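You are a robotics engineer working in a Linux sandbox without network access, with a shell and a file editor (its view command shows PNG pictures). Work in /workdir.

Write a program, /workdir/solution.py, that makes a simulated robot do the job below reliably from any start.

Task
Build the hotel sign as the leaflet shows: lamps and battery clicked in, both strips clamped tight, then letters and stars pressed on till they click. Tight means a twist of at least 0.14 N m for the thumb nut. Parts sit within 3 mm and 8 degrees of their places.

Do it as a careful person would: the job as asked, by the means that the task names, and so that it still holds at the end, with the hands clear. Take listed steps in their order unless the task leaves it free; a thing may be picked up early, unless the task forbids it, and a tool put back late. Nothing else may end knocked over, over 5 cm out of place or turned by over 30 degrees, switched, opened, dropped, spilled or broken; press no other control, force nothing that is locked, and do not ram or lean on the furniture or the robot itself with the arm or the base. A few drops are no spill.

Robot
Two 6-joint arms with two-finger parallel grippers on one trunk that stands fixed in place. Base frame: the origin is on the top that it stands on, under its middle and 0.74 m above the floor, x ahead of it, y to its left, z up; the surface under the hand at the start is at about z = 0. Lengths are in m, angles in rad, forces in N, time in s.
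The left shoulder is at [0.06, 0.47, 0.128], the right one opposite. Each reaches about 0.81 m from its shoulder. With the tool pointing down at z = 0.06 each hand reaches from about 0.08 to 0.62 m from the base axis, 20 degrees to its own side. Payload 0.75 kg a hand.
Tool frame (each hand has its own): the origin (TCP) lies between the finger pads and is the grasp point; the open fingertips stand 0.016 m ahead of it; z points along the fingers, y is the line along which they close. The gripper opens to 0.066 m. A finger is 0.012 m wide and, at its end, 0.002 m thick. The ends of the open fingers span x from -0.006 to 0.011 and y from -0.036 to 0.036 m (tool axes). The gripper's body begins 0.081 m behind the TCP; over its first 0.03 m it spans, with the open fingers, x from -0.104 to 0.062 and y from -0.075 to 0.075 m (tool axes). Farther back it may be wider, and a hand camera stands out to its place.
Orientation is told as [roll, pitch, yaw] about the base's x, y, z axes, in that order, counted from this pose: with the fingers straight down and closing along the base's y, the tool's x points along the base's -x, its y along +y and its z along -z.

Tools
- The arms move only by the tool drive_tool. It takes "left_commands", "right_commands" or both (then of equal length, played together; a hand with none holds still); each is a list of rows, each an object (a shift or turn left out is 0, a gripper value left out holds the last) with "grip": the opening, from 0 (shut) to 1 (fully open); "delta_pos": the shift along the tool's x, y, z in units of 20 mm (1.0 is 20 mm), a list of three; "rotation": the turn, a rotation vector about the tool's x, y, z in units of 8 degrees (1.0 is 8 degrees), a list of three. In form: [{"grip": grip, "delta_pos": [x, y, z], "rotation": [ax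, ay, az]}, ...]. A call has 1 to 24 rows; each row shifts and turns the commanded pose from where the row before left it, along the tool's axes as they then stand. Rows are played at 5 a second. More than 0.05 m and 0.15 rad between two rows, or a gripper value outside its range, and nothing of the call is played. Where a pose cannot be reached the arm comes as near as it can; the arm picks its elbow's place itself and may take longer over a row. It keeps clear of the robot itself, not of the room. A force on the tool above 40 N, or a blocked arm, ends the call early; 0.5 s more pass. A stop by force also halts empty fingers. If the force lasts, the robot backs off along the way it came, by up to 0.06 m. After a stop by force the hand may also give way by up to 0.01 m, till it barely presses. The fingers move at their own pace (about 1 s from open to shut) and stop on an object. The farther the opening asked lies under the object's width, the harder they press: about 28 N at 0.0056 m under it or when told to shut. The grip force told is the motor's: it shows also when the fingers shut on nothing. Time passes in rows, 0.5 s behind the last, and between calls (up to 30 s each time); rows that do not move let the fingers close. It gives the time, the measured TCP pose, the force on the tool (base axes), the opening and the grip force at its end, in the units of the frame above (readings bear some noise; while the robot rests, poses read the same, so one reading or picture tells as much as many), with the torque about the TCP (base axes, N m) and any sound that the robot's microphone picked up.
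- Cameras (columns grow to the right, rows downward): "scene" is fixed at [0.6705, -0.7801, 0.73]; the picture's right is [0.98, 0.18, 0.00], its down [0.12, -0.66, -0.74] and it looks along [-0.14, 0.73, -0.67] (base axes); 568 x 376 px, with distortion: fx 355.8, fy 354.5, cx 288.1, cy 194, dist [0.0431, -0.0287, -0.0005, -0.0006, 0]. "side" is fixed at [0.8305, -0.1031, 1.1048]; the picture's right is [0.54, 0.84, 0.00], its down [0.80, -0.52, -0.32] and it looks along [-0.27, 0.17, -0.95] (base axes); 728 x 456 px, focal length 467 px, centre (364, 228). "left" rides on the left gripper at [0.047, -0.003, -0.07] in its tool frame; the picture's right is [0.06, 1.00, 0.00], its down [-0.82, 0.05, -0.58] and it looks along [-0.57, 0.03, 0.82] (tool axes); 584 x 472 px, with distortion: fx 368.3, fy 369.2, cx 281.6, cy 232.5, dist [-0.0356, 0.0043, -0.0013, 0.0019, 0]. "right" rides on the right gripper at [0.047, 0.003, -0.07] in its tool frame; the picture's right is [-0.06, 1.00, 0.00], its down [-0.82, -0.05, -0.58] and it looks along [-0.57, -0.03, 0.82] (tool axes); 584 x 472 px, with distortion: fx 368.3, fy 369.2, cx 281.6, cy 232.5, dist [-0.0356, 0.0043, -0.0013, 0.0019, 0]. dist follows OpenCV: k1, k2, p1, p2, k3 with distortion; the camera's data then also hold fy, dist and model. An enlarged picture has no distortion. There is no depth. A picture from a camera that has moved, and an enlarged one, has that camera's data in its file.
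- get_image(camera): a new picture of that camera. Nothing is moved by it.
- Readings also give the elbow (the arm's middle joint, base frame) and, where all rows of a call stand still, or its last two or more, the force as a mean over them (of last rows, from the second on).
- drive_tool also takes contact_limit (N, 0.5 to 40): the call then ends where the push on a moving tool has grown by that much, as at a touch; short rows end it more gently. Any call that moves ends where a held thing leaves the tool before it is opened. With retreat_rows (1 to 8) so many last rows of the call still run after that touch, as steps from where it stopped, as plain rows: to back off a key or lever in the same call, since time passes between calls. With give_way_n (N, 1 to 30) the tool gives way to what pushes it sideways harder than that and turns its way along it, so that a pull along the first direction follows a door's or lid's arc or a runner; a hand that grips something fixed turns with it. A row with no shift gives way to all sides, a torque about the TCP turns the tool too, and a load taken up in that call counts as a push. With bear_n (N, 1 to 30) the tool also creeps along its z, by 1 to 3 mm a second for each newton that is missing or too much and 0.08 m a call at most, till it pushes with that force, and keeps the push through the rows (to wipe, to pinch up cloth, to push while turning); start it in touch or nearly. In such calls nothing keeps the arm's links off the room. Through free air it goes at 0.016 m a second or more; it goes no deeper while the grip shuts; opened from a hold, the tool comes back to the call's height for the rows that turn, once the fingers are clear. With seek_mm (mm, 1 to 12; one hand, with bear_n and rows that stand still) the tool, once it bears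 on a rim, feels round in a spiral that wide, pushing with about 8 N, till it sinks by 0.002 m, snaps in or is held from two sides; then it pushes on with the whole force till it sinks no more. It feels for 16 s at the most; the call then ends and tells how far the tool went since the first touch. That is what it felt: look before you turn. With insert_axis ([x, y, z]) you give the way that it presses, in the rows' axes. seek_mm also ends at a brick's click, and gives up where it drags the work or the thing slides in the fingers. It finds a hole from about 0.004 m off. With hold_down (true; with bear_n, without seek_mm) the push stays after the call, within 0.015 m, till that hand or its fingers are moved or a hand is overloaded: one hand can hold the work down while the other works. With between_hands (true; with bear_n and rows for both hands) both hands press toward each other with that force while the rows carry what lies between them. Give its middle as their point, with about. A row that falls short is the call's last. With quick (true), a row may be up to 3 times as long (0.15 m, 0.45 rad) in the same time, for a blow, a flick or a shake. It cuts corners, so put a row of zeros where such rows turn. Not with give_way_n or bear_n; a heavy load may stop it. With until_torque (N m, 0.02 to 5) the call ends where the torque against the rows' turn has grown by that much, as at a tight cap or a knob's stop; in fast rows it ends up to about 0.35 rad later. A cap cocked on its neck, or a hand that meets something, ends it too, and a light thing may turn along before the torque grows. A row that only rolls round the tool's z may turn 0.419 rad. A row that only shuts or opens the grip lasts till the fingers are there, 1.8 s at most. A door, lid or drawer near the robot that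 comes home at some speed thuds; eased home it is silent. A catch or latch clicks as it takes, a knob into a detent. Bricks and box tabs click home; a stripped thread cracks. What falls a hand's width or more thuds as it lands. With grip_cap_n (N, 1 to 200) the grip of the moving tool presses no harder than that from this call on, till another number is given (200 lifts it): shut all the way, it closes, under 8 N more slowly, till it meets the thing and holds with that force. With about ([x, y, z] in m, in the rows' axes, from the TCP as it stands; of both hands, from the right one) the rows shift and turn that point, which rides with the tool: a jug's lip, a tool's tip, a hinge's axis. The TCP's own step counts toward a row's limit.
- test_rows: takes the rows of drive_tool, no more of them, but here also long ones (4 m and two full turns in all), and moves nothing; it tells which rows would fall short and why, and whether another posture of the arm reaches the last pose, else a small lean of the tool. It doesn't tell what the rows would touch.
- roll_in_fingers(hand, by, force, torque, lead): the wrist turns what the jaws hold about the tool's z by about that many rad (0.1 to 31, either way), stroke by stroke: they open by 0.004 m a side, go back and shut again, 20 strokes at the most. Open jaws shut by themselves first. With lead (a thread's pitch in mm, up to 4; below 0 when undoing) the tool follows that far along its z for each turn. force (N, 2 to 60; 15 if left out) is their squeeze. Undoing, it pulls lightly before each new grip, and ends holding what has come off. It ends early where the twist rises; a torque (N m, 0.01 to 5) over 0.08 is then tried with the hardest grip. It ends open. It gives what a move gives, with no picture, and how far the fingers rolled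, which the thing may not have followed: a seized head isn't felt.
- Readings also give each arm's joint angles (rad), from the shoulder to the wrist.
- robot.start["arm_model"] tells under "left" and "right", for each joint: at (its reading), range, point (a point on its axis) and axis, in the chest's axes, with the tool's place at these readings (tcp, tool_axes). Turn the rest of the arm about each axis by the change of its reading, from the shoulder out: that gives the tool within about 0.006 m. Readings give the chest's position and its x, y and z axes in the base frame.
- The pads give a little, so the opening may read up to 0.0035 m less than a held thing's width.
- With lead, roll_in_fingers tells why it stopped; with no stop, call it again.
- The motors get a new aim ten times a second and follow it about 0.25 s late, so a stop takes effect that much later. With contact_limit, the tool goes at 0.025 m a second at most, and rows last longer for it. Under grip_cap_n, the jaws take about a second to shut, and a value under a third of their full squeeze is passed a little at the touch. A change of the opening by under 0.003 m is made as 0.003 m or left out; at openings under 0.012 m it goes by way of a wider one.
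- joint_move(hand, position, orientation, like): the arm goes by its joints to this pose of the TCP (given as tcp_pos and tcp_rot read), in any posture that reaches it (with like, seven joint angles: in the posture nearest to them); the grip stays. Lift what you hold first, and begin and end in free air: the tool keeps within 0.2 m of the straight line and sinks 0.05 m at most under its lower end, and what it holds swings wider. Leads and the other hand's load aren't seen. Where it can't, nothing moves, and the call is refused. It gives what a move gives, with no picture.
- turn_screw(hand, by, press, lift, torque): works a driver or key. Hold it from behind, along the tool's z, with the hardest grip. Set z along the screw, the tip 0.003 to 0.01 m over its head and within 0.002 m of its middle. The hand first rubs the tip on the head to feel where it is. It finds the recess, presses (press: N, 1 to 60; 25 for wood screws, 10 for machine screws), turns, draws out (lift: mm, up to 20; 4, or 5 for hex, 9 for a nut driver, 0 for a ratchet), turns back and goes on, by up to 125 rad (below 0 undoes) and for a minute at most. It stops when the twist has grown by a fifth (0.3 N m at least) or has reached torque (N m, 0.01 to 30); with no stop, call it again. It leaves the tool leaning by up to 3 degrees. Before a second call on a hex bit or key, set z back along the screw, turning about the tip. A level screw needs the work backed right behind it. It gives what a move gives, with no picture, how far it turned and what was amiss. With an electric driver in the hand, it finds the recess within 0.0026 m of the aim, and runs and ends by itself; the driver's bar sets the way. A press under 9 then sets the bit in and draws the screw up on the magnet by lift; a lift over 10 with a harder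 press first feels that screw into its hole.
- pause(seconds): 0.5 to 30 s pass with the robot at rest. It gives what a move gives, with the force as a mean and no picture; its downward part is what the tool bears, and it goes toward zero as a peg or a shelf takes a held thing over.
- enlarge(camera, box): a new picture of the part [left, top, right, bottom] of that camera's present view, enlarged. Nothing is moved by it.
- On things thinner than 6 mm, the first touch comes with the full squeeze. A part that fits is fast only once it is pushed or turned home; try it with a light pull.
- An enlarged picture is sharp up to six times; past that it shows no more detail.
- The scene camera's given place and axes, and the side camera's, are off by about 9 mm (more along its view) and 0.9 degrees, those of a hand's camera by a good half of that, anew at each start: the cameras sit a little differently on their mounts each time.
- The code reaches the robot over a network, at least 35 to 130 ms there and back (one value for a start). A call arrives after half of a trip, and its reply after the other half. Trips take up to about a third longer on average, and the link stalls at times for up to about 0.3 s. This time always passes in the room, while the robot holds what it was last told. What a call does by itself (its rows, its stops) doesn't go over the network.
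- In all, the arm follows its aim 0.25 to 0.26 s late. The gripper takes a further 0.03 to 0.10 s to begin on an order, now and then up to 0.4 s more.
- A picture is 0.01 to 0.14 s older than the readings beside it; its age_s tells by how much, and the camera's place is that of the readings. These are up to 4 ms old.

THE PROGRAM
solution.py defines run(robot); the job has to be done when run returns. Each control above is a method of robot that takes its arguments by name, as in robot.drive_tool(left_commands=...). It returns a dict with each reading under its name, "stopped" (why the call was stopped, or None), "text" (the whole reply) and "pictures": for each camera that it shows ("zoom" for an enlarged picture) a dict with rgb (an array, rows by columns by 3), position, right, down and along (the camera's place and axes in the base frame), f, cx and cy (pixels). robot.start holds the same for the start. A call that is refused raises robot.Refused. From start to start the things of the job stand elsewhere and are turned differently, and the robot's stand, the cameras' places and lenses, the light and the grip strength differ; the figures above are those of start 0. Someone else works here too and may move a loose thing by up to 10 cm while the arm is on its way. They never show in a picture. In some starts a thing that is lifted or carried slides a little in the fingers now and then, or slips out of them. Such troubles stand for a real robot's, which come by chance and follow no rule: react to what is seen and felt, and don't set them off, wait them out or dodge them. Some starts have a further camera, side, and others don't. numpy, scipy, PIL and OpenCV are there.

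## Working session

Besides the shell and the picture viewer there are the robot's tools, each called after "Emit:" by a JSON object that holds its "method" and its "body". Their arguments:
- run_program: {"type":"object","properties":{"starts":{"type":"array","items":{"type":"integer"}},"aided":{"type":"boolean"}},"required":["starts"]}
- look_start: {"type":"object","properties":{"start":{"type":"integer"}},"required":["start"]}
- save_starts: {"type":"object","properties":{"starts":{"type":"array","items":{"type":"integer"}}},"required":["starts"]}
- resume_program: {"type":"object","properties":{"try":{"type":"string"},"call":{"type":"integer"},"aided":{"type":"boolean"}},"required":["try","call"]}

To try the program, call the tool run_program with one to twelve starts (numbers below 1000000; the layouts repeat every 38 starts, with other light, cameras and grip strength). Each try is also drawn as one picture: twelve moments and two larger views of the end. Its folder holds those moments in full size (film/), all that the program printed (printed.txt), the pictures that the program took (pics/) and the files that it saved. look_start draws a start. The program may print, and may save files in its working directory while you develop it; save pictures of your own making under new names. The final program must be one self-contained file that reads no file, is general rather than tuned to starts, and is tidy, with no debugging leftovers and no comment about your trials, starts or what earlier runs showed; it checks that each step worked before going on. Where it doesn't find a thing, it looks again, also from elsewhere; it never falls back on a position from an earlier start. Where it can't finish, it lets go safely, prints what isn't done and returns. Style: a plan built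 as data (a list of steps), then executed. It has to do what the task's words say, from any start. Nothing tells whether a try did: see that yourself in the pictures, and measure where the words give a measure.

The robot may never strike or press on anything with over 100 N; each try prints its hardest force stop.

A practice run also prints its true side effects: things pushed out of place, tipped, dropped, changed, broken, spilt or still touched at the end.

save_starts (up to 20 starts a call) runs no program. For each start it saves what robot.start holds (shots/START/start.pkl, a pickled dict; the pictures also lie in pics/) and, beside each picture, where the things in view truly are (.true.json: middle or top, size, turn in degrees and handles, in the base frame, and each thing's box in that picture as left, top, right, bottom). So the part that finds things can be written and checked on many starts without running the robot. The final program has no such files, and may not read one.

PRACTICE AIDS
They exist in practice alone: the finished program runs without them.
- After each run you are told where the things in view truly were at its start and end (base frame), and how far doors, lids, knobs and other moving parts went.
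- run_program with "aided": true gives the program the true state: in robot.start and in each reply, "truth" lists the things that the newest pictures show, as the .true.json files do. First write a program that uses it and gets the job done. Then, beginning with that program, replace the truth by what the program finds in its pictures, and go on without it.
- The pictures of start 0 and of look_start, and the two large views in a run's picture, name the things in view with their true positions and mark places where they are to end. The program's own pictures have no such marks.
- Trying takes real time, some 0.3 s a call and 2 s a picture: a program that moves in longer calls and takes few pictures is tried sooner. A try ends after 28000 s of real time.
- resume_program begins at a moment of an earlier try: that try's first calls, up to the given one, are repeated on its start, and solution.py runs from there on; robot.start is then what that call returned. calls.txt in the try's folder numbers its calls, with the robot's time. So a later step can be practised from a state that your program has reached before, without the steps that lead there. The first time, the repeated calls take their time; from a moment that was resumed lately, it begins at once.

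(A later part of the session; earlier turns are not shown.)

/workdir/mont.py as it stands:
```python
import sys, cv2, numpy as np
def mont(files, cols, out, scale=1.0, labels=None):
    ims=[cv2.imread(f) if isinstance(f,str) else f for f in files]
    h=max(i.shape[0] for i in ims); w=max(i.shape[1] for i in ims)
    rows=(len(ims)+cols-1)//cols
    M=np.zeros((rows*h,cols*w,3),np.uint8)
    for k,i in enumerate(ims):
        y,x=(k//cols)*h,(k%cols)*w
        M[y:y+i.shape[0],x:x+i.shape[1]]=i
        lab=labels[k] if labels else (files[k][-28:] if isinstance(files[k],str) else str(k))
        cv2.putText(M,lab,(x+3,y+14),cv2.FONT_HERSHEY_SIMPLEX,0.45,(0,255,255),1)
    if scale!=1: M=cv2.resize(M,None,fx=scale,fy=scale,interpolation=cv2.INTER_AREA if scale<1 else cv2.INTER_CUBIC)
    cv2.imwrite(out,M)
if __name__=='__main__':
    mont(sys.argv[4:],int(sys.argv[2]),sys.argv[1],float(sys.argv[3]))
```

View /workdir/tmp/m.png

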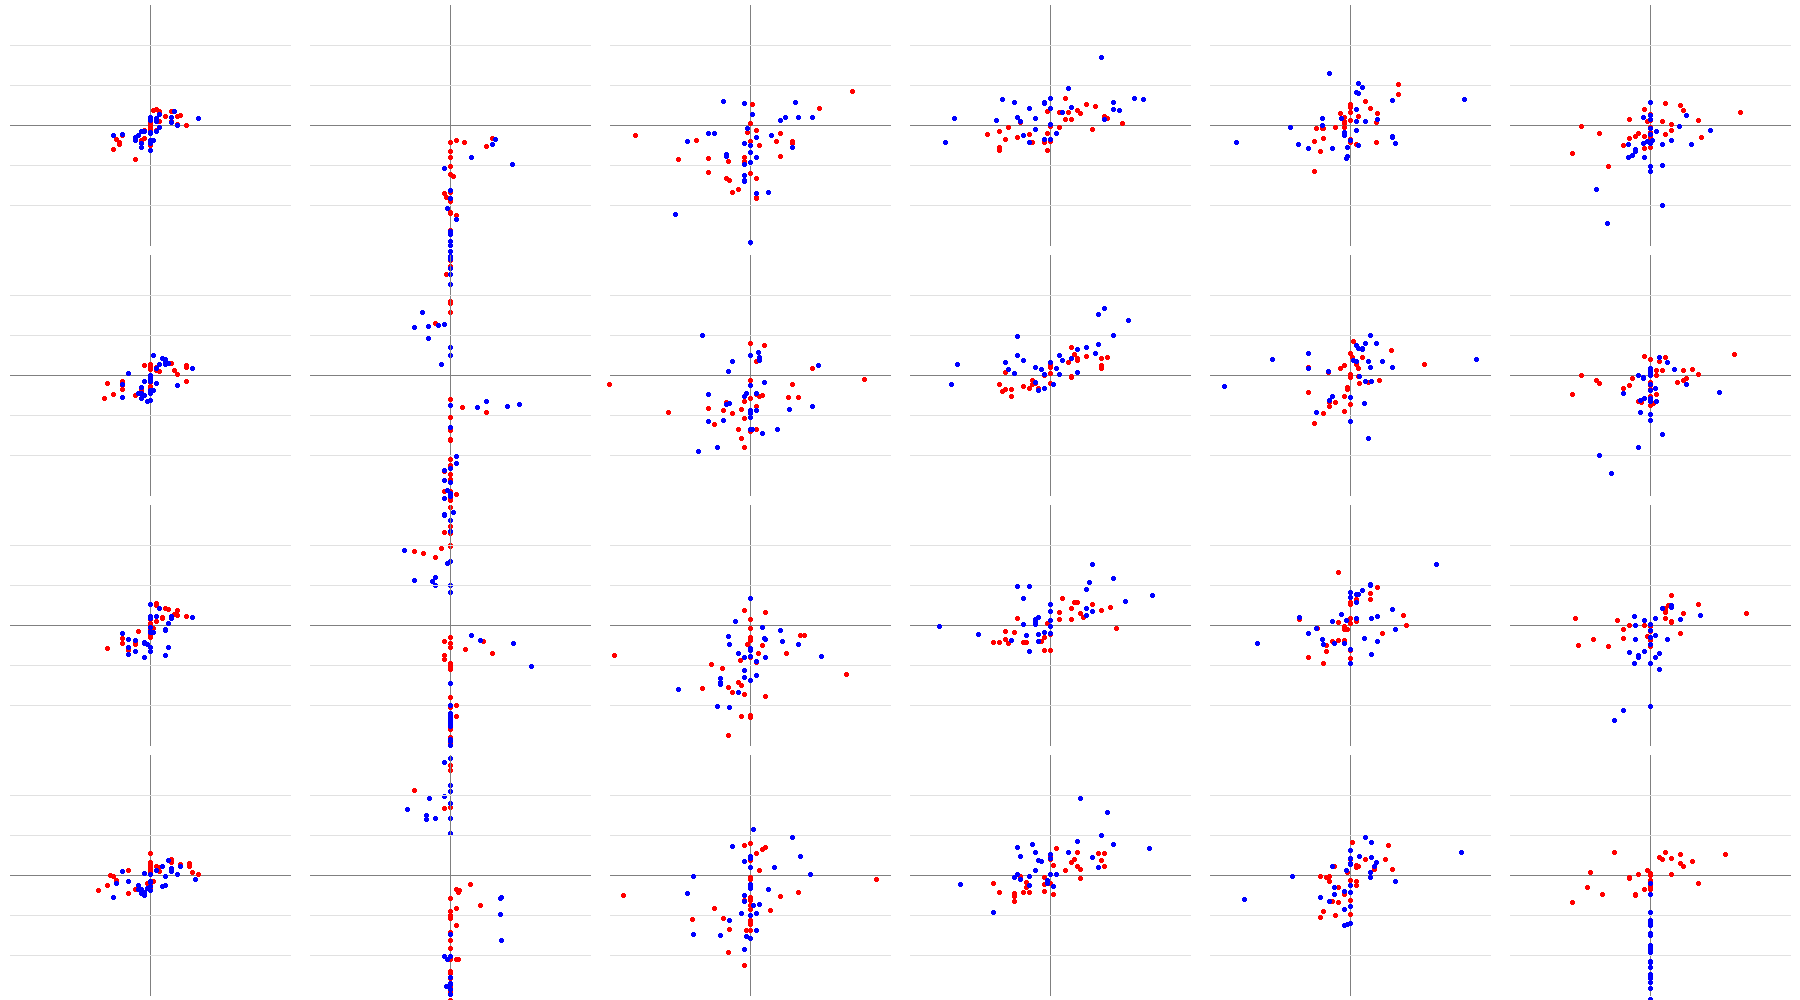

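```bash
cd /workdir && ls -la . src exp && cat src/a_math.py src/b_shape.py
```

```text
.:
total 104
drwxr-xr-x  9 agent agent  4096 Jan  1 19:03 .
drwxr-xr-x 22 root  root   4096 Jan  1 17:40 ..
-rw-r--r--  1 agent agent  3463 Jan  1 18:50 ba.py
-rw-r--r--  1 agent agent  4735 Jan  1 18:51 ba2.py
-rw-r--r--  1 agent agent  1366 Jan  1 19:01 ba3.py
-rw-r--r--  1 agent agent  2904 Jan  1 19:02 ba4.py
-rw-r--r--  1 agent agent  1841 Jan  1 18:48 dev.py
-rw-r--r--  1 agent agent   965 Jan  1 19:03 err1.py
drwxr-xr-x  2 agent agent  4096 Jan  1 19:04 exp
-rw-r--r--  1 agent agent  1725 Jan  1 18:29 lay.py
-rw-r--r--  1 agent agent   812 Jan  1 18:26 mont.py
drwxr-xr-x  2 agent agent  4096 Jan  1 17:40 pics
-rw-r--r--  1 agent agent   842 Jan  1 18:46 rect.py
drwxr-xr-x 13 agent agent  4096 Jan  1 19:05 runs
drwxr-xr-x 40 agent agent  4096 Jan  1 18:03 shots
-rw-r--r--  1 agent agent 25319 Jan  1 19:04 solution.py
drwxr-xr-x  2 agent agent  4096 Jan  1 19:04 src
drwxr-xr-x  3 agent agent  4096 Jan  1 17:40 start0
drwxr-xr-x  2 agent agent  4096 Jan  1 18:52 tmp

exp:
total 28
drwxr-xr-x 2 agent agent 4096 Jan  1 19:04 .
drwxr-xr-x 9 agent agent 4096 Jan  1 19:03 ..
-rw-r--r-- 1 agent agent 3922 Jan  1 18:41 base.py
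-rw-r--r-- 1 agent agent 1922 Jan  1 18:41 e1.py
-rw-r--r-- 1 agent agent  731 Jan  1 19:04 e2.py
-rw-r--r-- 1 agent agent 4482 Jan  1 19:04 hand.py

src:
total 40
drwxr-xr-x 2 agent agent 4096 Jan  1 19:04 .
drwxr-xr-x 9 agent agent 4096 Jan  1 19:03 ..
-rw-r--r-- 1 agent agent 2193 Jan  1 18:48 a_math.py
-rw-r--r-- 1 agent agent 5382 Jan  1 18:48 b_shape.py
-rw-r--r-- 1 agent agent 8312 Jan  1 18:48 c_view.py
-rw-r--r-- 1 agent agent 4219 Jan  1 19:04 d_models.py
import math
import numpy as np
import cv2
from scipy.spatial.transform import Rotation

MM = 0.001
DEG = math.pi / 180
UP = np.array([0.0, 0.0, 1.0])
DOWN = np.diag([-1.0, 1.0, -1.0])


# ---------------------------------------------------------------- frames

def rx(a):
    c, s = math.cos(a), math.sin(a)
    return np.array([[1.0, 0, 0], [0, c, -s], [0, s, c]])


def ry(a):
    c, s = math.cos(a), math.sin(a)
    return np.array([[c, 0, s], [0, 1.0, 0], [-s, 0, c]])


def rz(a):
    c, s = math.cos(a), math.sin(a)
    return np.array([[c, -s, 0], [s, c, 0], [0, 0, 1.0]])


def rexp(v):
    return cv2.Rodrigues(np.array(v, float))[0]


def rlog(R):
    return Rotation.from_matrix(R).as_rotvec()


def frame(R=None, p=(0, 0, 0)):
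    T = np.eye(4)
    T[:3, 3] = p
    if R is not None:
        T[:3, :3] = R
    return T


def flat(x, y, z=0.0, yaw=0.0):
    return frame(rz(yaw), (x, y, z))


def inv(T):
    return frame(T[:3, :3].T, -T[:3, :3].T @ T[:3, 3])


def apply(T, P):
    return np.asarray(P, float) @ T[:3, :3].T + T[:3, 3]


def shifted(T, d):
    return frame(T[:3, :3], T[:3, 3] + d)


def nudge(d):
    return frame(rexp(d[3:]), d[:3])


def offset(A, B):
    """Shift and turn that lead from frame A to frame B, in A's axes."""
    D = inv(A) @ B
    return np.r_[D[:3, 3], rlog(D[:3, :3])]


def norm(v):
    return float(np.linalg.norm(v))


def unit(v):
    return v / np.maximum(np.linalg.norm(v, axis=-1, keepdims=True), 1e-12)


def wrap(a, period=2 * math.pi):
    return (a + period / 2) % period - period / 2


def yaw_of(T):
    return math.atan2(T[1, 0] - T[0, 1], T[0, 0] + T[1, 1])


def tilt_of(T):
    return math.acos(np.clip(T[2, 2], -1, 1))


def spread(shift, turn):
    """Covariance of a pose from its shifts in mm and its turns in degrees."""
    return np.diag(np.r_[np.ones(3) * shift * MM, np.ones(3) * turn * DEG] ** 2)


def skew(v):
    return np.array([[0, -v[2], v[1]], [v[2], 0, -v[0]], [-v[1], v[0], 0]])


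def carry(cov, T):
    """Covariance of a frame that is fixed at T in the frame whose covariance is cov."""
    Rt = T[:3, :3].T
    J = np.block([[Rt, -Rt @ skew(T[:3, 3])], [np.zeros((3, 3)), Rt]])
    return J @ cov @ J.T


# ---------------------------------------------------------------- shapes

# How the colour changes from outside an edge to inside it; ANY takes every change.
ANY = (0, 0, 0)
DARK = (-0.45, -0.45, -0.45)
LIGHT = (0.45, 0.45, 0.45)
RED = (0.8, -0.9, 0)
PINK = (0.6, -1.2, -0.6)
WHITE = (-0.15, 0.2, 0.9)
YELLOW = (0.5, 0.4, -1.1)
ORANGE = (0.4, -0.3, -0.8)
BLUE = (-0.8, -0.2, 0.8)


def box(x0, x1, y0, y1, radius=0.0):
    corners = np.array([(x1, y0), (x1, y1), (x0, y1), (x0, y0)], float)
    if not radius:
        return corners
    inward = np.array([(-1, 1), (-1, -1), (1, -1), (1, 1)]) * radius
    angles = [np.linspace(k - 1, k, 4) * math.pi / 2 for k in range(4)]
    return np.vstack([c + i + radius * np.c_[np.cos(a), np.sin(a)]
                      for c, i, a in zip(corners, inward, angles)])


def ring(x, y, radius, n=12, inner=None, phase=math.pi / 2):
    a = phase + np.arange(n) * 2 * math.pi / n
    r = np.where(np.arange(n) % 2, inner or radius, radius)
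    return np.c_[x + r * np.cos(a), y + r * np.sin(a)]


class Shape:
    """The edges of a thing made of upright prisms and flat prints. It is drawn in mm,
    with outlines running counter-clockwise and holes clockwise."""

    CELL = 0.5 * MM

    def __init__(self, step=1.5):
        self.step, self.rows, self.solids = step, [], []

    def edge(self, a, b, face, other, colour, crease=0.0, printed=False, weight=1.0, step=None):
        a, b = np.array(a, float), np.array(b, float)
        length = norm(b - a)
        n = max(1, round(length / (step or self.step)))
        for t in (np.arange(n) + 0.5) / n:
            self.rows.append(np.r_[(a + t * (b - a)) * MM, (b - a) / length, face, other, colour,
                                   crease, printed, weight])

    @staticmethod
    def sides(outline):
        for a, b in zip(outline, np.roll(outline, -1, 0)):
            yield a, b, unit(np.array([b[1] - a[1], a[0] - b[0], 0.0]))

    def mark(self, outline, z, colour, weight=1.0, step=None):
        for a, b, out in self.sides(np.array(outline, float)):
            self.edge((*a, z), (*b, z), UP, out, colour, printed=True, weight=weight, step=step)
        return self

    def prism(self, outline, z0, z1, colour, crease=0.5, foot=1.0, weight=1.0, step=None):
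        outline = np.array(outline, float)
        sides = list(self.sides(outline))
        for (a, b, out), (_, c, nxt) in zip(sides, sides[1:] + sides[:1]):
            self.edge((*a, z1), (*b, z1), UP, out, colour, crease, weight=weight, step=step)
            if foot:
                self.edge((*a, z0), (*b, z0), -UP, out, colour, weight=weight * foot, step=step)
            if np.cross(out, nxt)[2] > 0:
                sharp = 0.6 * crease * (out @ nxt < 0.5)
                self.edge((*b, z0), (*b, z1), out, nxt, colour, sharp, weight=weight, step=step)
        hole = cv2.contourArea(outline.astype(np.float32), oriented=True) < 0
        return self.solid(outline, z0 if hole else z1)

    def solid(self, outline, z):
        self.solids.append((np.array(outline, float) * MM, z * MM))
        return self

    def add(self, other, T):
        R = T[:3, :3]
        for r in other.rows:
            self.rows.append(np.r_[apply(T, r[:3]), (r[3:12].reshape(3, 3) @ R.T).ravel(), r[12:]])
        self.solids += [(o @ R[:2, :2].T + T[:2, 3], z + T[2, 3]) for o, z in other.solids]
        return self

    def done(self):
        r = np.array(self.rows)
        self.point, self.along, self.face, self.other, self.colour = np.split(r[:, :15], 5, 1)
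        self.crease, self.printed, self.weight = r[:, 15], r[:, 16] > 0, r[:, 17]
        corners = np.vstack([o for o, _ in self.solids])
        self.low, self.high = corners.min(0), corners.max(0)
        self.top = max(z for _, z in self.solids)
        self.corner = self.low - 2 * self.CELL
        size = np.ceil((self.high - self.corner) / self.CELL).astype(int) + 3
        self.height = np.full(size[::-1], -1.0, np.float32)
        for outline, z in self.solids:
            cells = np.round((outline - self.corner) / self.CELL * 16).astype(np.int32)
            cv2.fillPoly(self.height, [cells], float(z), shift=4)
        self.height = cv2.erode(self.height, np.ones((3, 3)))
        return self

    def height_at(self, P):
        ij = np.round((P[..., :2] - self.corner) / self.CELL).astype(int)
        ij = np.clip(ij, 0, np.array(self.height.shape[::-1]) - 1)
        return self.height[ij[..., 1], ij[..., 0]]

    def seen_from(self, eye):
        """Indices, expected colour changes and weights of the edge points that an eye sees."""
        ray = unit(eye - self.point)
        a, b = (ray * self.face).sum(1), (ray * self.other).sum(1)
        outline = ((a > 0) != (b > 0)) | self.printed
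        weight = self.weight * np.where(outline, 1.0, self.crease * (a > 0.08) * (b > 0.08))
        weight[self.printed & (a < 0.1)] = 0
        index = np.flatnonzero(weight > 0)
        ray, start = ray[index], self.point[index] + 0.2 * MM * (self.face + self.other)[index]
        length = np.clip((self.top - start[:, 2]) / np.maximum(ray[:, 2], 0.2), 0, None)
        path = start[:, None] + ray[:, None] * (length[:, None] * np.linspace(0.03, 1, 24) ** 1.3)[..., None]
        index = index[(self.height_at(path) < path[..., 2] + 0.3 * MM).all(1)]
        return index, self.colour[index] * outline[index, None], weight[index]
```

```bash
cd /workdir && cat src/c_view.py src/d_models.py
```

```text
# ---------------------------------------------------------------- pictures

class Fit:
    """A pose found in a picture, its covariance and the share of its edges that were there."""

    def __init__(self, pose, cov, support=0.0, count=0):
        self.pose, self.cov, self.support, self.count = pose, cov, support, count


class View:
    """A picture without distortion, its camera's frame, and a mask of what may be used."""

    def __init__(self, picture, camera=None):
        rgb = np.ascontiguousarray(picture["rgb"])
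        self.f = np.array([picture["f"], picture.get("fy", picture["f"])])
        self.c = np.array([picture["cx"], picture["cy"]])
        self.size = np.array(rgb.shape[1::-1])
        self.free = np.ones(rgb.shape[:2], np.uint8)
        if np.any(picture.get("dist", 0)):
            K = np.array([[self.f[0], 0, self.c[0]], [0, self.f[1], self.c[1]], [0, 0, 1]])
            maps = cv2.initUndistortRectifyMap(K, np.array(picture["dist"], float), None, K,
                                               tuple(self.size), cv2.CV_32FC1)
            rgb = cv2.remap(rgb, *maps, cv2.INTER_CUBIC, borderMode=cv2.BORDER_REPLICATE)
            self.free = cv2.remap(self.free, *maps, cv2.INTER_NEAREST)
        self.free = cv2.erode(self.free, np.ones((5, 5)), borderValue=0)
        self.rgb = cv2.GaussianBlur(rgb.astype(np.float32), (0, 0), 0.7)
        self.camera = self.told(picture) if camera is None else camera

    @staticmethod
    def told(picture):
        u, _, v = np.linalg.svd(np.c_[picture["right"], picture["down"], picture["along"]])
        return frame(u @ v, picture["position"])

    def pixels(self, P, T=np.eye(4)):
        C = apply(inv(self.camera) @ T, P)
        return C[..., :2] / np.maximum(C[..., 2:], 0.004) * self.f + self.c

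    def on_plane(self, uv, z):
        uv = np.asarray(uv, float)
        ray = np.concatenate([(uv - self.c) / self.f, np.ones(uv.shape[:-1] + (1,))], -1) @ self.camera[:3, :3].T
        return self.camera[:3, 3] + ray * ((z - self.camera[2, 3]) / np.minimum(ray[..., 2:], -0.02))

    def sample(self, uv, image=None):
        image = self.rgb if image is None else image
        uv = np.asarray(uv, np.float32)
        out = cv2.remap(image, uv.reshape(len(uv), -1, 2), None, cv2.INTER_LINEAR, borderMode=cv2.BORDER_REPLICATE)
        return out.reshape(uv.shape[:-1] + image.shape[2:])

    def usable(self, uv):
        ij = np.clip(np.round(uv).astype(int), 0, self.size - 1)
        return self.free[ij[..., 1], ij[..., 0]] > 0

    def edges(self, shape, T):
        """The edge points of a shape at pose T that show: place, pixel, inward normal,
        expected colour change, weight, and how a change of pose moves each along its normal."""
        M = inv(self.camera) @ T
        index, colour, weight = shape.seen_from(inv(M)[:3, 3])
        C = apply(M, shape.point[index])
        uv = self.pixels(shape.point[index], T)
        keep = (C[:, 2] > 0.02) & self.usable(uv)
        index, colour, weight, C, uv = index[keep], colour[keep], weight[keep], C[keep], uv[keep]
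        P = shape.point[index]
        plane = unit(np.cross(C, shape.along[index] @ M[:3, :3].T))
        outward = np.where(shape.printed[index, None], 0, shape.face[index]) + shape.other[index]
        plane *= -np.sign((plane * (outward @ M[:3, :3].T)).sum(1, keepdims=True) + 1e-12)
        normal = unit(plane[:, :2] / self.f)
        slope = normal * self.f
        pull = np.c_[slope, -(slope * C[:, :2]).sum(1) / C[:, 2]] / C[:, 2:] @ M[:3, :3]
        return P, uv, normal, colour, weight, np.c_[pull, np.cross(P, pull)]

    def response(self, uv, normal, colour, reach):
        """Strength of the expected edge at whole pixels up to reach along each normal."""
        steps = np.arange(-reach - 1, reach + 2)[None, :, None] * normal[:, None] + uv[:, None]
        aside = normal[:, None, ::-1] * [1, -1]
        profile = sum(self.sample(steps + k * aside) for k in (-1.2, 0, 1.2)) / 3
        change = (profile[:, 2:] - profile[:, :-2]) / 2
        signed = (change * colour[:, None]).sum(2)
        strength = np.where(colour.any(1)[:, None], signed, 0.75 * np.linalg.norm(change, axis=2))
        return np.maximum(strength, 0) * self.usable(steps[:, 1:-1])

    def match(self, uv, normal, colour, reach):
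        """Distance along each normal to the likeliest edge, and how clear that edge is (0 to 1)."""
        r = self.response(uv, normal, colour, math.ceil(reach) + 1)
        left, mid, right = r[:, :-2], r[:, 1:-1], r[:, 2:]
        where = np.arange(mid.shape[1]) - mid.shape[1] // 2
        where = where + np.clip(0.5 * (right - left) / np.maximum(2 * mid - left - right, 1e-6), -0.5, 0.5)
        merit = (mid >= left) * (mid >= right) * np.sqrt(mid) * np.exp(-0.9 * (where / reach) ** 2)
        best = (np.arange(len(r)), merit.argmax(1))
        return where[best], np.clip((mid[best] - 1.5) / 6, 0, 1) * (merit[best] > 0)

    def fit(self, shape, T, cov, reaches=(6, 4, 3, 2, 2), mean=None):
        """Refine the pose T of a shape by its edges; mean and cov tell what is known beforehand."""
        mean = T if mean is None else mean
        prior, info, result = np.linalg.inv(cov), None, Fit(T, cov)
        for reach in reaches:
            _, uv, normal, colour, weight, J = self.edges(shape, T)
            if len(uv) < 12:
                return Fit(T, cov)
            gap, clear = self.match(uv, normal, colour, reach)
            away, d = offset(mean, T), np.zeros(6)
            for width in np.geomspace(reach, max(0.3 * reach, 0.6), 4):
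                w = weight * clear / (1 + ((gap - J @ d) / width) ** 2) ** 2
                info = J.T @ (J * w[:, None]) + prior
                d = np.linalg.solve(info, J.T @ (w * gap) - prior @ away)
            T = T @ nudge(d)
            found = clear * np.exp(-0.5 * ((gap - J @ d) / 1.0) ** 2)
            result = Fit(T, np.linalg.inv(info), float(weight @ found / weight.sum()), len(uv))
        return result

    def slide(self, shape, T, cov, tries=3000, keep=1):
        """The poses among many drawn from cov whose edges agree best with the picture."""
        _, uv, normal, colour, weight, J = self.edges(shape, T)
        if len(uv) < 12:
            return [T]
        pick = np.linspace(0, len(uv) - 1, min(len(uv), 400)).astype(int)
        uv, normal, colour, weight, J = uv[pick], normal[pick], colour[pick], weight[pick], J[pick]
        root = np.linalg.cholesky(cov)
        moves = (J @ root).astype(np.float32)
        scale = float(np.median(np.linalg.norm(moves, axis=1)))
        reach = int(np.clip(3.5 * scale, 6, 70))
        table = np.minimum(self.response(uv, normal, colour, reach), 14) * weight[:, None]
        table = np.pad(table, ((0, 0), (1, 1))).astype(np.float32)
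        rows, chance = np.arange(len(uv)) * table.shape[1], np.random.default_rng(1)
        pool, size = np.zeros((1, 6), np.float32), 1.2
        while True:
            blur = max(0.8, 0.22 * size * scale)
            soft = cv2.GaussianBlur(table, (2 * int(3 * blur) + 1, 1), blur) * math.sqrt(blur)
            drawn = pool[chance.integers(len(pool), size=tries)] + size * chance.standard_normal((tries, 6), np.float32)
            drawn = np.vstack([pool, drawn])
            cells = np.clip(np.rint(drawn @ moves.T).astype(np.int32) + reach + 1, 0, 2 * reach + 2)
            score = soft.ravel()[cells + rows].mean(1) - 0.01 * (drawn ** 2).sum(1)
            order, chosen = np.argsort(-score)[:300], []
            for k in order:
                if all(np.abs(moves @ (drawn[k] - c)).max() > 2 * blur + 1 for c in chosen):
                    chosen.append(drawn[k])
                    if len(chosen) == 8:
                        break
            pool, size, tries = np.array(chosen), size * 0.4, 1500
            if blur <= 0.8:
                return [T @ nudge(root @ c) for c in pool[:keep]]

    def track(self, shape, T, cov, keep=3):
        """The best fit of a shape that is known to lie within cov of the pose T."""
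        prior = np.linalg.inv(cov)
        fits = [self.fit(shape, start, cov, (4, 3, 2, 2), T) for start in self.slide(shape, T, cov, keep=keep)]
        fits.append(self.fit(shape, T, cov))
        return max(fits, key=lambda f: f.support - 0.003 * offset(T, f.pose) @ prior @ offset(T, f.pose))


# ---------------------------------------------------------------- the kit (mm; z = 0 is a thing's underside)

FLOOR, RIM, STRIP, BAR = 6.2, 22, 5, 8
ROW, END = 35, 131
LAMP_PLACES = ((-76, -ROW), (0, -ROW), (76, -ROW), (-30, ROW))
BATTERY_PLACE = (62, ROW)
LETTER_X = dict(zip("HOTEL", (-92, -46, 0, 46, 92)))
STAR_X = (-60, 0, 60)
OUTLINES = {
    "H": [(-17, -20), (-7, -20), (-7, -4.5), (7, -4.5), (7, -20), (17, -20),
          (17, 20), (7, 20), (7, 4.5), (-7, 4.5), (-7, 20), (-17, 20)],
    "O": box(-17, 17, -20, 20, 6),
    "T": [(-5, -20), (5, -20), (5, 10), (17, 10), (17, 20), (-17, 20), (-17, 10), (-5, 10)],
    "E": [(-17, -20), (17, -20), (17, -11), (-7, -11), (-7, -4.5), (12, -4.5),
          (12, 4.5), (-7, 4.5), (-7, 11), (17, 11), (17, 20), (-17, 20)],
    "L": [(-17, -20), (17, -20), (17, -10), (-7, -10), (-7, 20), (-17, 20)],
}
O_HOLE = box(-7, 7, -11, 11)[::-1]


def case_shape():
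    s = Shape(3).prism(box(-142, 142, -61, 61), 6, RIM, DARK, crease=0.2, foot=0.5, weight=0.4)
    for side in (-1, 1):
        channel = box(-121, 121, ROW * side - 22, ROW * side + 22)
        s.prism(channel[::-1], FLOOR, RIM, DARK, crease=0.3, foot=0).mark(channel, FLOOR, LIGHT)
        for y in (ROW * side - 6, ROW * side + 6):
            s.mark(box(-118, 118, y - 1.5, y + 1.5), FLOOR, ORANGE)
    for (x, y), half in [(p, 12) for p in LAMP_PLACES] + [(BATTERY_PLACE, 19)]:
        for k in (-half, half):
            s.prism(ring(x + k, y, 2.5, 10), FLOOR, FLOOR + 5.4, DARK, crease=0, step=1)
    for x in (-END, END):
        s.prism(ring(x, 0, 2.9, 10), RIM, 46.5, LIGHT, step=1.5)
        for y in (-ROW, ROW):
            s.prism(ring(x, y, 2.5, 10), RIM, 35, ANY, weight=0.5, step=1.5)
    return s


def letter_shape(letter):
    s = Shape(1.2).prism(OUTLINES[letter], 0, 14, RED)
    return s.prism(O_HOLE, 0, 14, RED) if letter == "O" else s


def lamp_shape():
    s = Shape(1.2).prism(box(-21, 21, -9, 9, 3), 0, 12, WHITE)
    for x in (-13, 0, 13):
        s.mark(ring(x, 0, 4, 16), 12.3, YELLOW)
    return s


def battery_shape():
    s = Shape(1.2).prism(box(-28, 28, -14, 14, 3), 0, 15, (-0.55, 0, 0.85))
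    for k in (-1, 1):
        s.edge((8.2 * k, -14, 15), (8.2 * k, 14, 15), UP, (-k, 0, 0), BLUE, printed=True)
    return s


def bar_shape():
    s = Shape(1.5).prism(box(-10, 10, -58, 58), 0, BAR, WHITE)
    for y in (-ROW, 0, ROW):
        s.mark(ring(0, y, 3.5, 16), BAR, DARK)
    return s


def strip_shape(colour, hole):
    s = Shape(2).prism(box(-141, 141, -25, 25), 0, STRIP, colour)
    for x in (-END, END):
        s.mark(ring(x, 0, 3.4, 16), STRIP, hole)
    return s


def letter_strip_shape():
    s = strip_shape(WHITE, DARK).mark(O_HOLE + (LETTER_X["O"], 0), STRIP, PINK, step=1.5)
    for letter, x in LETTER_X.items():
        outline = box(-17, 17, -20, 20) if letter == "O" else np.array(OUTLINES[letter])
        s.mark(outline + (x, 0), STRIP, PINK, step=1.5)
    return s


def star_strip_shape():
    s = strip_shape(BLUE, ANY)
    for x in STAR_X:
        s.mark(ring(x, 0, 19.8, 10, 9.8), STRIP, (0.8, 0.5, -0.3), step=1.2)
    return s


def finger_shape(opening):
    """The edges of the two fingers in the tool's frame; the opening is in mm."""
    s = Shape(1).solid(box(0, 1, 0, 1), -1000)
    for k in (-1, 1):
        front, back, heel, ridge = ((x, k * (opening / 2 + y), z) for x, y, z in FINGER)
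        s.edge(front, back, -UP, (0, -k, 0), DARK, printed=True, step=0.7)
        s.edge(back, heel, -UP, (0, -k, 0), DARK, printed=True)
        s.edge(front, ridge, -UP, (1, 0, 0), DARK, printed=True)
    return s.done()


FINGER = ((9.2, 0, 15.5), (-1.1, 0, 15.5), (-15, 3.65, -25), (15.1, 14.1, -15))
TIP = np.array([4.0, 0, 15.5]) * MM
SHAPES = {
    "case": case_shape().done(),
    "lamp": lamp_shape().done(),
    "battery": battery_shape().done(),
    "letter strip": letter_strip_shape().done(),
    "star strip": star_strip_shape().done(),
    "bar": bar_shape().done(),
    "nut": Shape(1).prism(ring(0, 0, 10.9, 24), 0, 14, DARK).mark(ring(0, 0, 3.5, 16), 14, ANY).done(),
    "star": Shape(1.2).prism(ring(0, 0, 20, 10, 10), 0, 13, ANY, crease=1).done(),
    **{letter: letter_shape(letter).done() for letter in OUTLINES},
}
```

```bash
cd /workdir && cat exp/hand.py exp/e2.py dev.py
```

```text
import time, pickle
_LOG=open('log.txt','w',buffering=1)
np.set_printoptions(precision=1,suppress=True,linewidth=200)
def log(*a): print(*a,file=_LOG)
def tool(p,yaw=0,tilt=0): return frame(rz(np.radians(yaw))@DOWN@ry(np.radians(tilt)),p)
def six(d): return np.r_[d[:3]/MM,d[3:]/DEG]
class Hand:
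    def __init__(s,robot,name):
        s.robot,s.name=robot,name; st=robot.start
        m=st['arm_model'][name]; P=np.array(m['point']); chest=np.array([0,0,st['chest position'][2]])
        s.shoulder=P[1]+chest
        s.l1,s.l2,s.l3=norm(P[3]-P[1]),norm(P[5]-P[3]),norm(m['tcp']-P[5])
        T=frame(np.array(m['tool_axes']).T,m['tcp']+chest); q=s.ik(T)
        s.used=[0,1,3,4,5,6]
        s.sign=np.sign((s.jacobian(q)[3:].T@T[:3,:3].T*np.array(m['axis'])[s.used]).sum(1))
        s.zero=q-s.sign*np.array(m['at'])[s.used]
        s.read(st); s.aim=s.q.copy(); s.error=np.zeros(6)
        s.nominal=inv(s.tcp)@View.told(st['pictures'][name])
        v=View(st['pictures'][name],s.nominal); v.rgb=16*np.sqrt(np.maximum(v.rgb,0))
        f=v.track(finger_shape(s.width/MM),np.eye(4),carry(spread(6,0.35),inv(s.nominal)))
        s.mount=inv(f.pose)@s.nominal; log(name,'mount',f.support,s.zero*1000,s.sign)
    def read(s,r):
        s.r=r; n=s.name
        s.tcp=frame(Rotation.from_euler('xyz',r[n+'_tcp_rot']).as_matrix()@DOWN,r[n+'_tcp_pos'])
        s.q=s.zero+s.sign*np.array(r[n+'_joint angles'])[s.used]; s.width=r[n+'_width']
    def ik(s,T):
        w=T[:3,3]-s.l3*T[:3,2]-s.shoulder; az=math.atan2(w[1],w[0]); r=math.hypot(w[0],w[1]); d=math.hypot(r,w[2])
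        el=math.acos(np.clip((d*d-s.l1**2-s.l2**2)/(2*s.l1*s.l2),-1,1))
        sh=math.atan2(r,w[2])-math.atan2(s.l2*math.sin(el),s.l1+s.l2*math.cos(el))
        M=(rz(az)@ry(sh+el)).T@T[:3,:3]
        return np.array([az,sh,el,math.atan2(M[1,2],M[0,2]),math.acos(np.clip(M[2,2],-1,1)),math.atan2(M[2,1],-M[2,0])])
    def fk(s,q):
        A=rz(q[0]); R=A@ry(q[1]+q[2])@rz(q[3])@ry(q[4])@rz(q[5])
        return frame(R,s.shoulder+A@(s.l1*ry(q[1])[:,2]+s.l2*ry(q[1]+q[2])[:,2])+s.l3*R[:,2])
    def jacobian(s,q):
        T=s.fk(q); return np.array([offset(T,s.fk(q+1e-5*e))/1e-5 for e in np.eye(6)]).T
    @property
    def pose(s): return s.fk(s.q+s.error)
    def note(s,tag,r,q0):
        n=s.name
        log(n[0],tag,'t',r['time'],'p',s.pose[:3,3]*1000,'moved',(s.q-q0)*1000,'lag',(s.aim-s.q)*1000,'F',r[n+'_force'],'w',r[n+'_width'],r[n+'_gripper_force'],r['stopped'] or '',[ (k,v) for k,v in r.items() if not k.startswith(('left','right','chest','time','text','stopped','pictures','truth'))] or '')
    def sync(s,q=None,tag='sync'):
        q=s.q if q is None else q; T=s.fk(q); q0=s.q
        r=s.robot.joint_move(hand=s.name,position=list(T[:3,3]),orientation=list(Rotation.from_matrix(T[:3,:3]@DOWN).as_euler('xyz')))
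        s.aim=q.copy(); s.read(r); s.note(tag,r,q0); return r
    def play(s,qs,grip=None,tag='',**k):
        rows=[];A=s.fk(s.aim); q0=s.q
        for q in qs:
            B=s.fk(q); d=offset(A,B); row={'delta_pos':list(d[:3]/0.02),'rotation':list(d[3:]/(8*DEG))}
            if grip is not None: row['grip']=grip/0.066
            rows.append(row);A=B
        for i in range(0,len(rows),24): r=s.robot.drive_tool(**{s.name+'_commands':rows[i:i+24]},**k)
        s.aim=np.array(qs[-1]); s.read(r); s.note(tag,r,q0); return r
    def move(s,q,grip=None,tag='',step=0.04,still=0,**k):
        f=3 if k.get('quick') else 1
        for n in range(1,100):
            Q=[s.aim+(q-s.aim)*i/n for i in range(n+1)]; P=[s.fk(x) for x in Q]
            if all(norm(offset(a,b)[:3])<step*f and norm(offset(a,b)[3:])<0.145*f for a,b in zip(P,P[1:])): break
        return s.play(Q[1:]+[q]*still,grip,tag,**k)
    def go(s,T,*a,**k): return s.move(s.ik(T)-s.error,*a,**k)
    def look(s,save=None):
        p=s.robot.get_image(camera=s.name)['pictures'][s.name]
        now=View.told(p)@inv(s.nominal); s.q=s.q+s.ik(now)-s.ik(s.tcp); s.tcp=now
        v=View(p,s.pose@s.mount)
        for k in(-1,1):
            F=np.array(FINGER); F=np.vstack([F[3]+(F[3]-F[0])*0.6,F[0],F[1],F[2]+(F[2]-F[1])*0.5])+[0,s.width/MM/2,0]
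            uv=v.pixels(F*[MM,k*MM,MM],s.pose); side=v.c[0]+k*2000
            cv2.fillPoly(v.free,[np.round(np.vstack([uv,[side,2000],[side,uv[0,1]]])).astype(np.int32)],0)
        v.free=cv2.erode(v.free,np.ones((5,5)))
        if save: pickle.dump(dict(p,q=s.q,width=s.width,mount=s.mount,hand=s.name,camera=v.camera,free=v.free),open(save+'.pkl','wb'))
        return v
def run(robot):
    R=Hand(robot,'right'); rng=np.random.default_rng(0); data=[]
    R.sync(); R.move(R.aim,tag='zero')
    for T in (tool((0.42,-0.10,0.08),10,0),tool((0.42,0.02,0.08),-130,20)):
        t0=R.r['time']; R.sync(R.ik(T),'jm'); R.move(R.aim,tag='zero'); q0=R.aim.copy()
        for i in range(30):
            q=R.q.copy(); a=R.aim.copy()
            d=rng.normal(size=6)*np.array([6,16,14,10,10,12])*1e-3
            R.move(q0+d,tag='rnd',still=i%2)
            data.append((q,a,R.q.copy(),R.aim.copy(),R.r['right_force'],R.r['right_moment']))
        for w in (0.05,0.035,0.02,0.066):
            R.move(R.aim,grip=w,tag='grip'); R.look(f'fing_{len(data)}_{int(w*1000)}')
    pickle.dump(data,open('lag.pkl','wb'))
import pickle, glob, sys, time, json
_ns=globals()
for _f in sorted(glob.glob('/workdir/src/[a-d]_*.py')): exec(compile(open(_f).read(),_f,'exec'),_ns)
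from mont import mont
def draw(v,items,scale=2,crop=None):
    im=cv2.resize(np.clip(v.rgb,0,255).astype(np.uint8)[:,:,::-1],None,fx=scale,fy=scale,interpolation=cv2.INTER_CUBIC)
    m=cv2.resize(v.free,None,fx=scale,fy=scale,interpolation=cv2.INTER_NEAREST)
    cs,_=cv2.findContours(m,cv2.RETR_LIST,cv2.CHAIN_APPROX_SIMPLE); cv2.drawContours(im,cs,-1,(255,120,0),1)
    for shape,T in items:
        _,uv,n,col,w,J=v.edges(shape,T)
        if not len(uv): continue
        gap,clear=v.match(uv,n,col,2)
        for p,g,c in zip(uv,gap,clear):
            x,y=((p+0.5)*scale-0.5).round().astype(int)
            cv2.rectangle(im,(x,y),(x+(scale>1),y+(scale>1)),(0,255,0) if abs(g)<1 and c>0.4 else (255,0,255),-1)
    if crop is not None:
        x,y,r=[int(k*scale) for k in crop]; im=cv2.copyMakeBorder(im,r,r,r,r,0); x=np.clip(x,0,im.shape[1]-2*r); y=np.clip(y,0,im.shape[0]-2*r); im=im[y:y+2*r,x:x+2*r].copy()
    return im
def rectify(v,T,z,xr,yr,res,grid=10):
    xs=np.arange(xr[0],xr[1],res); ys=np.arange(yr[1],yr[0],-res); X,Y=np.meshgrid(xs,ys)
    uv=v.pixels(np.stack([X,Y,0*X+z],-1)*MM,T).astype(np.float32)
    im=np.clip(cv2.remap(v.rgb,uv,None,cv2.INTER_CUBIC),0,255).astype(np.uint8)[:,:,::-1].copy()
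    if grid:
      for x in np.arange(np.ceil(xr[0]/grid)*grid,xr[1],grid):
        for y in np.arange(np.ceil(yr[0]/grid)*grid,yr[1],grid):
            cv2.drawMarker(im,(int(round((x-xr[0])/res)),int(round((yr[1]-y)/res))),(0,200,0) if abs(x)>1e-6 and abs(y)>1e-6 else (255,0,255),cv2.MARKER_CROSS,5,1)
    return im
def pk(f): return pickle.load(open(f,'rb'))
np.set_printoptions(precision=2,suppress=True,linewidth=160)
def six(d): return np.r_[d[:3]/MM,d[3:]/DEG]
```

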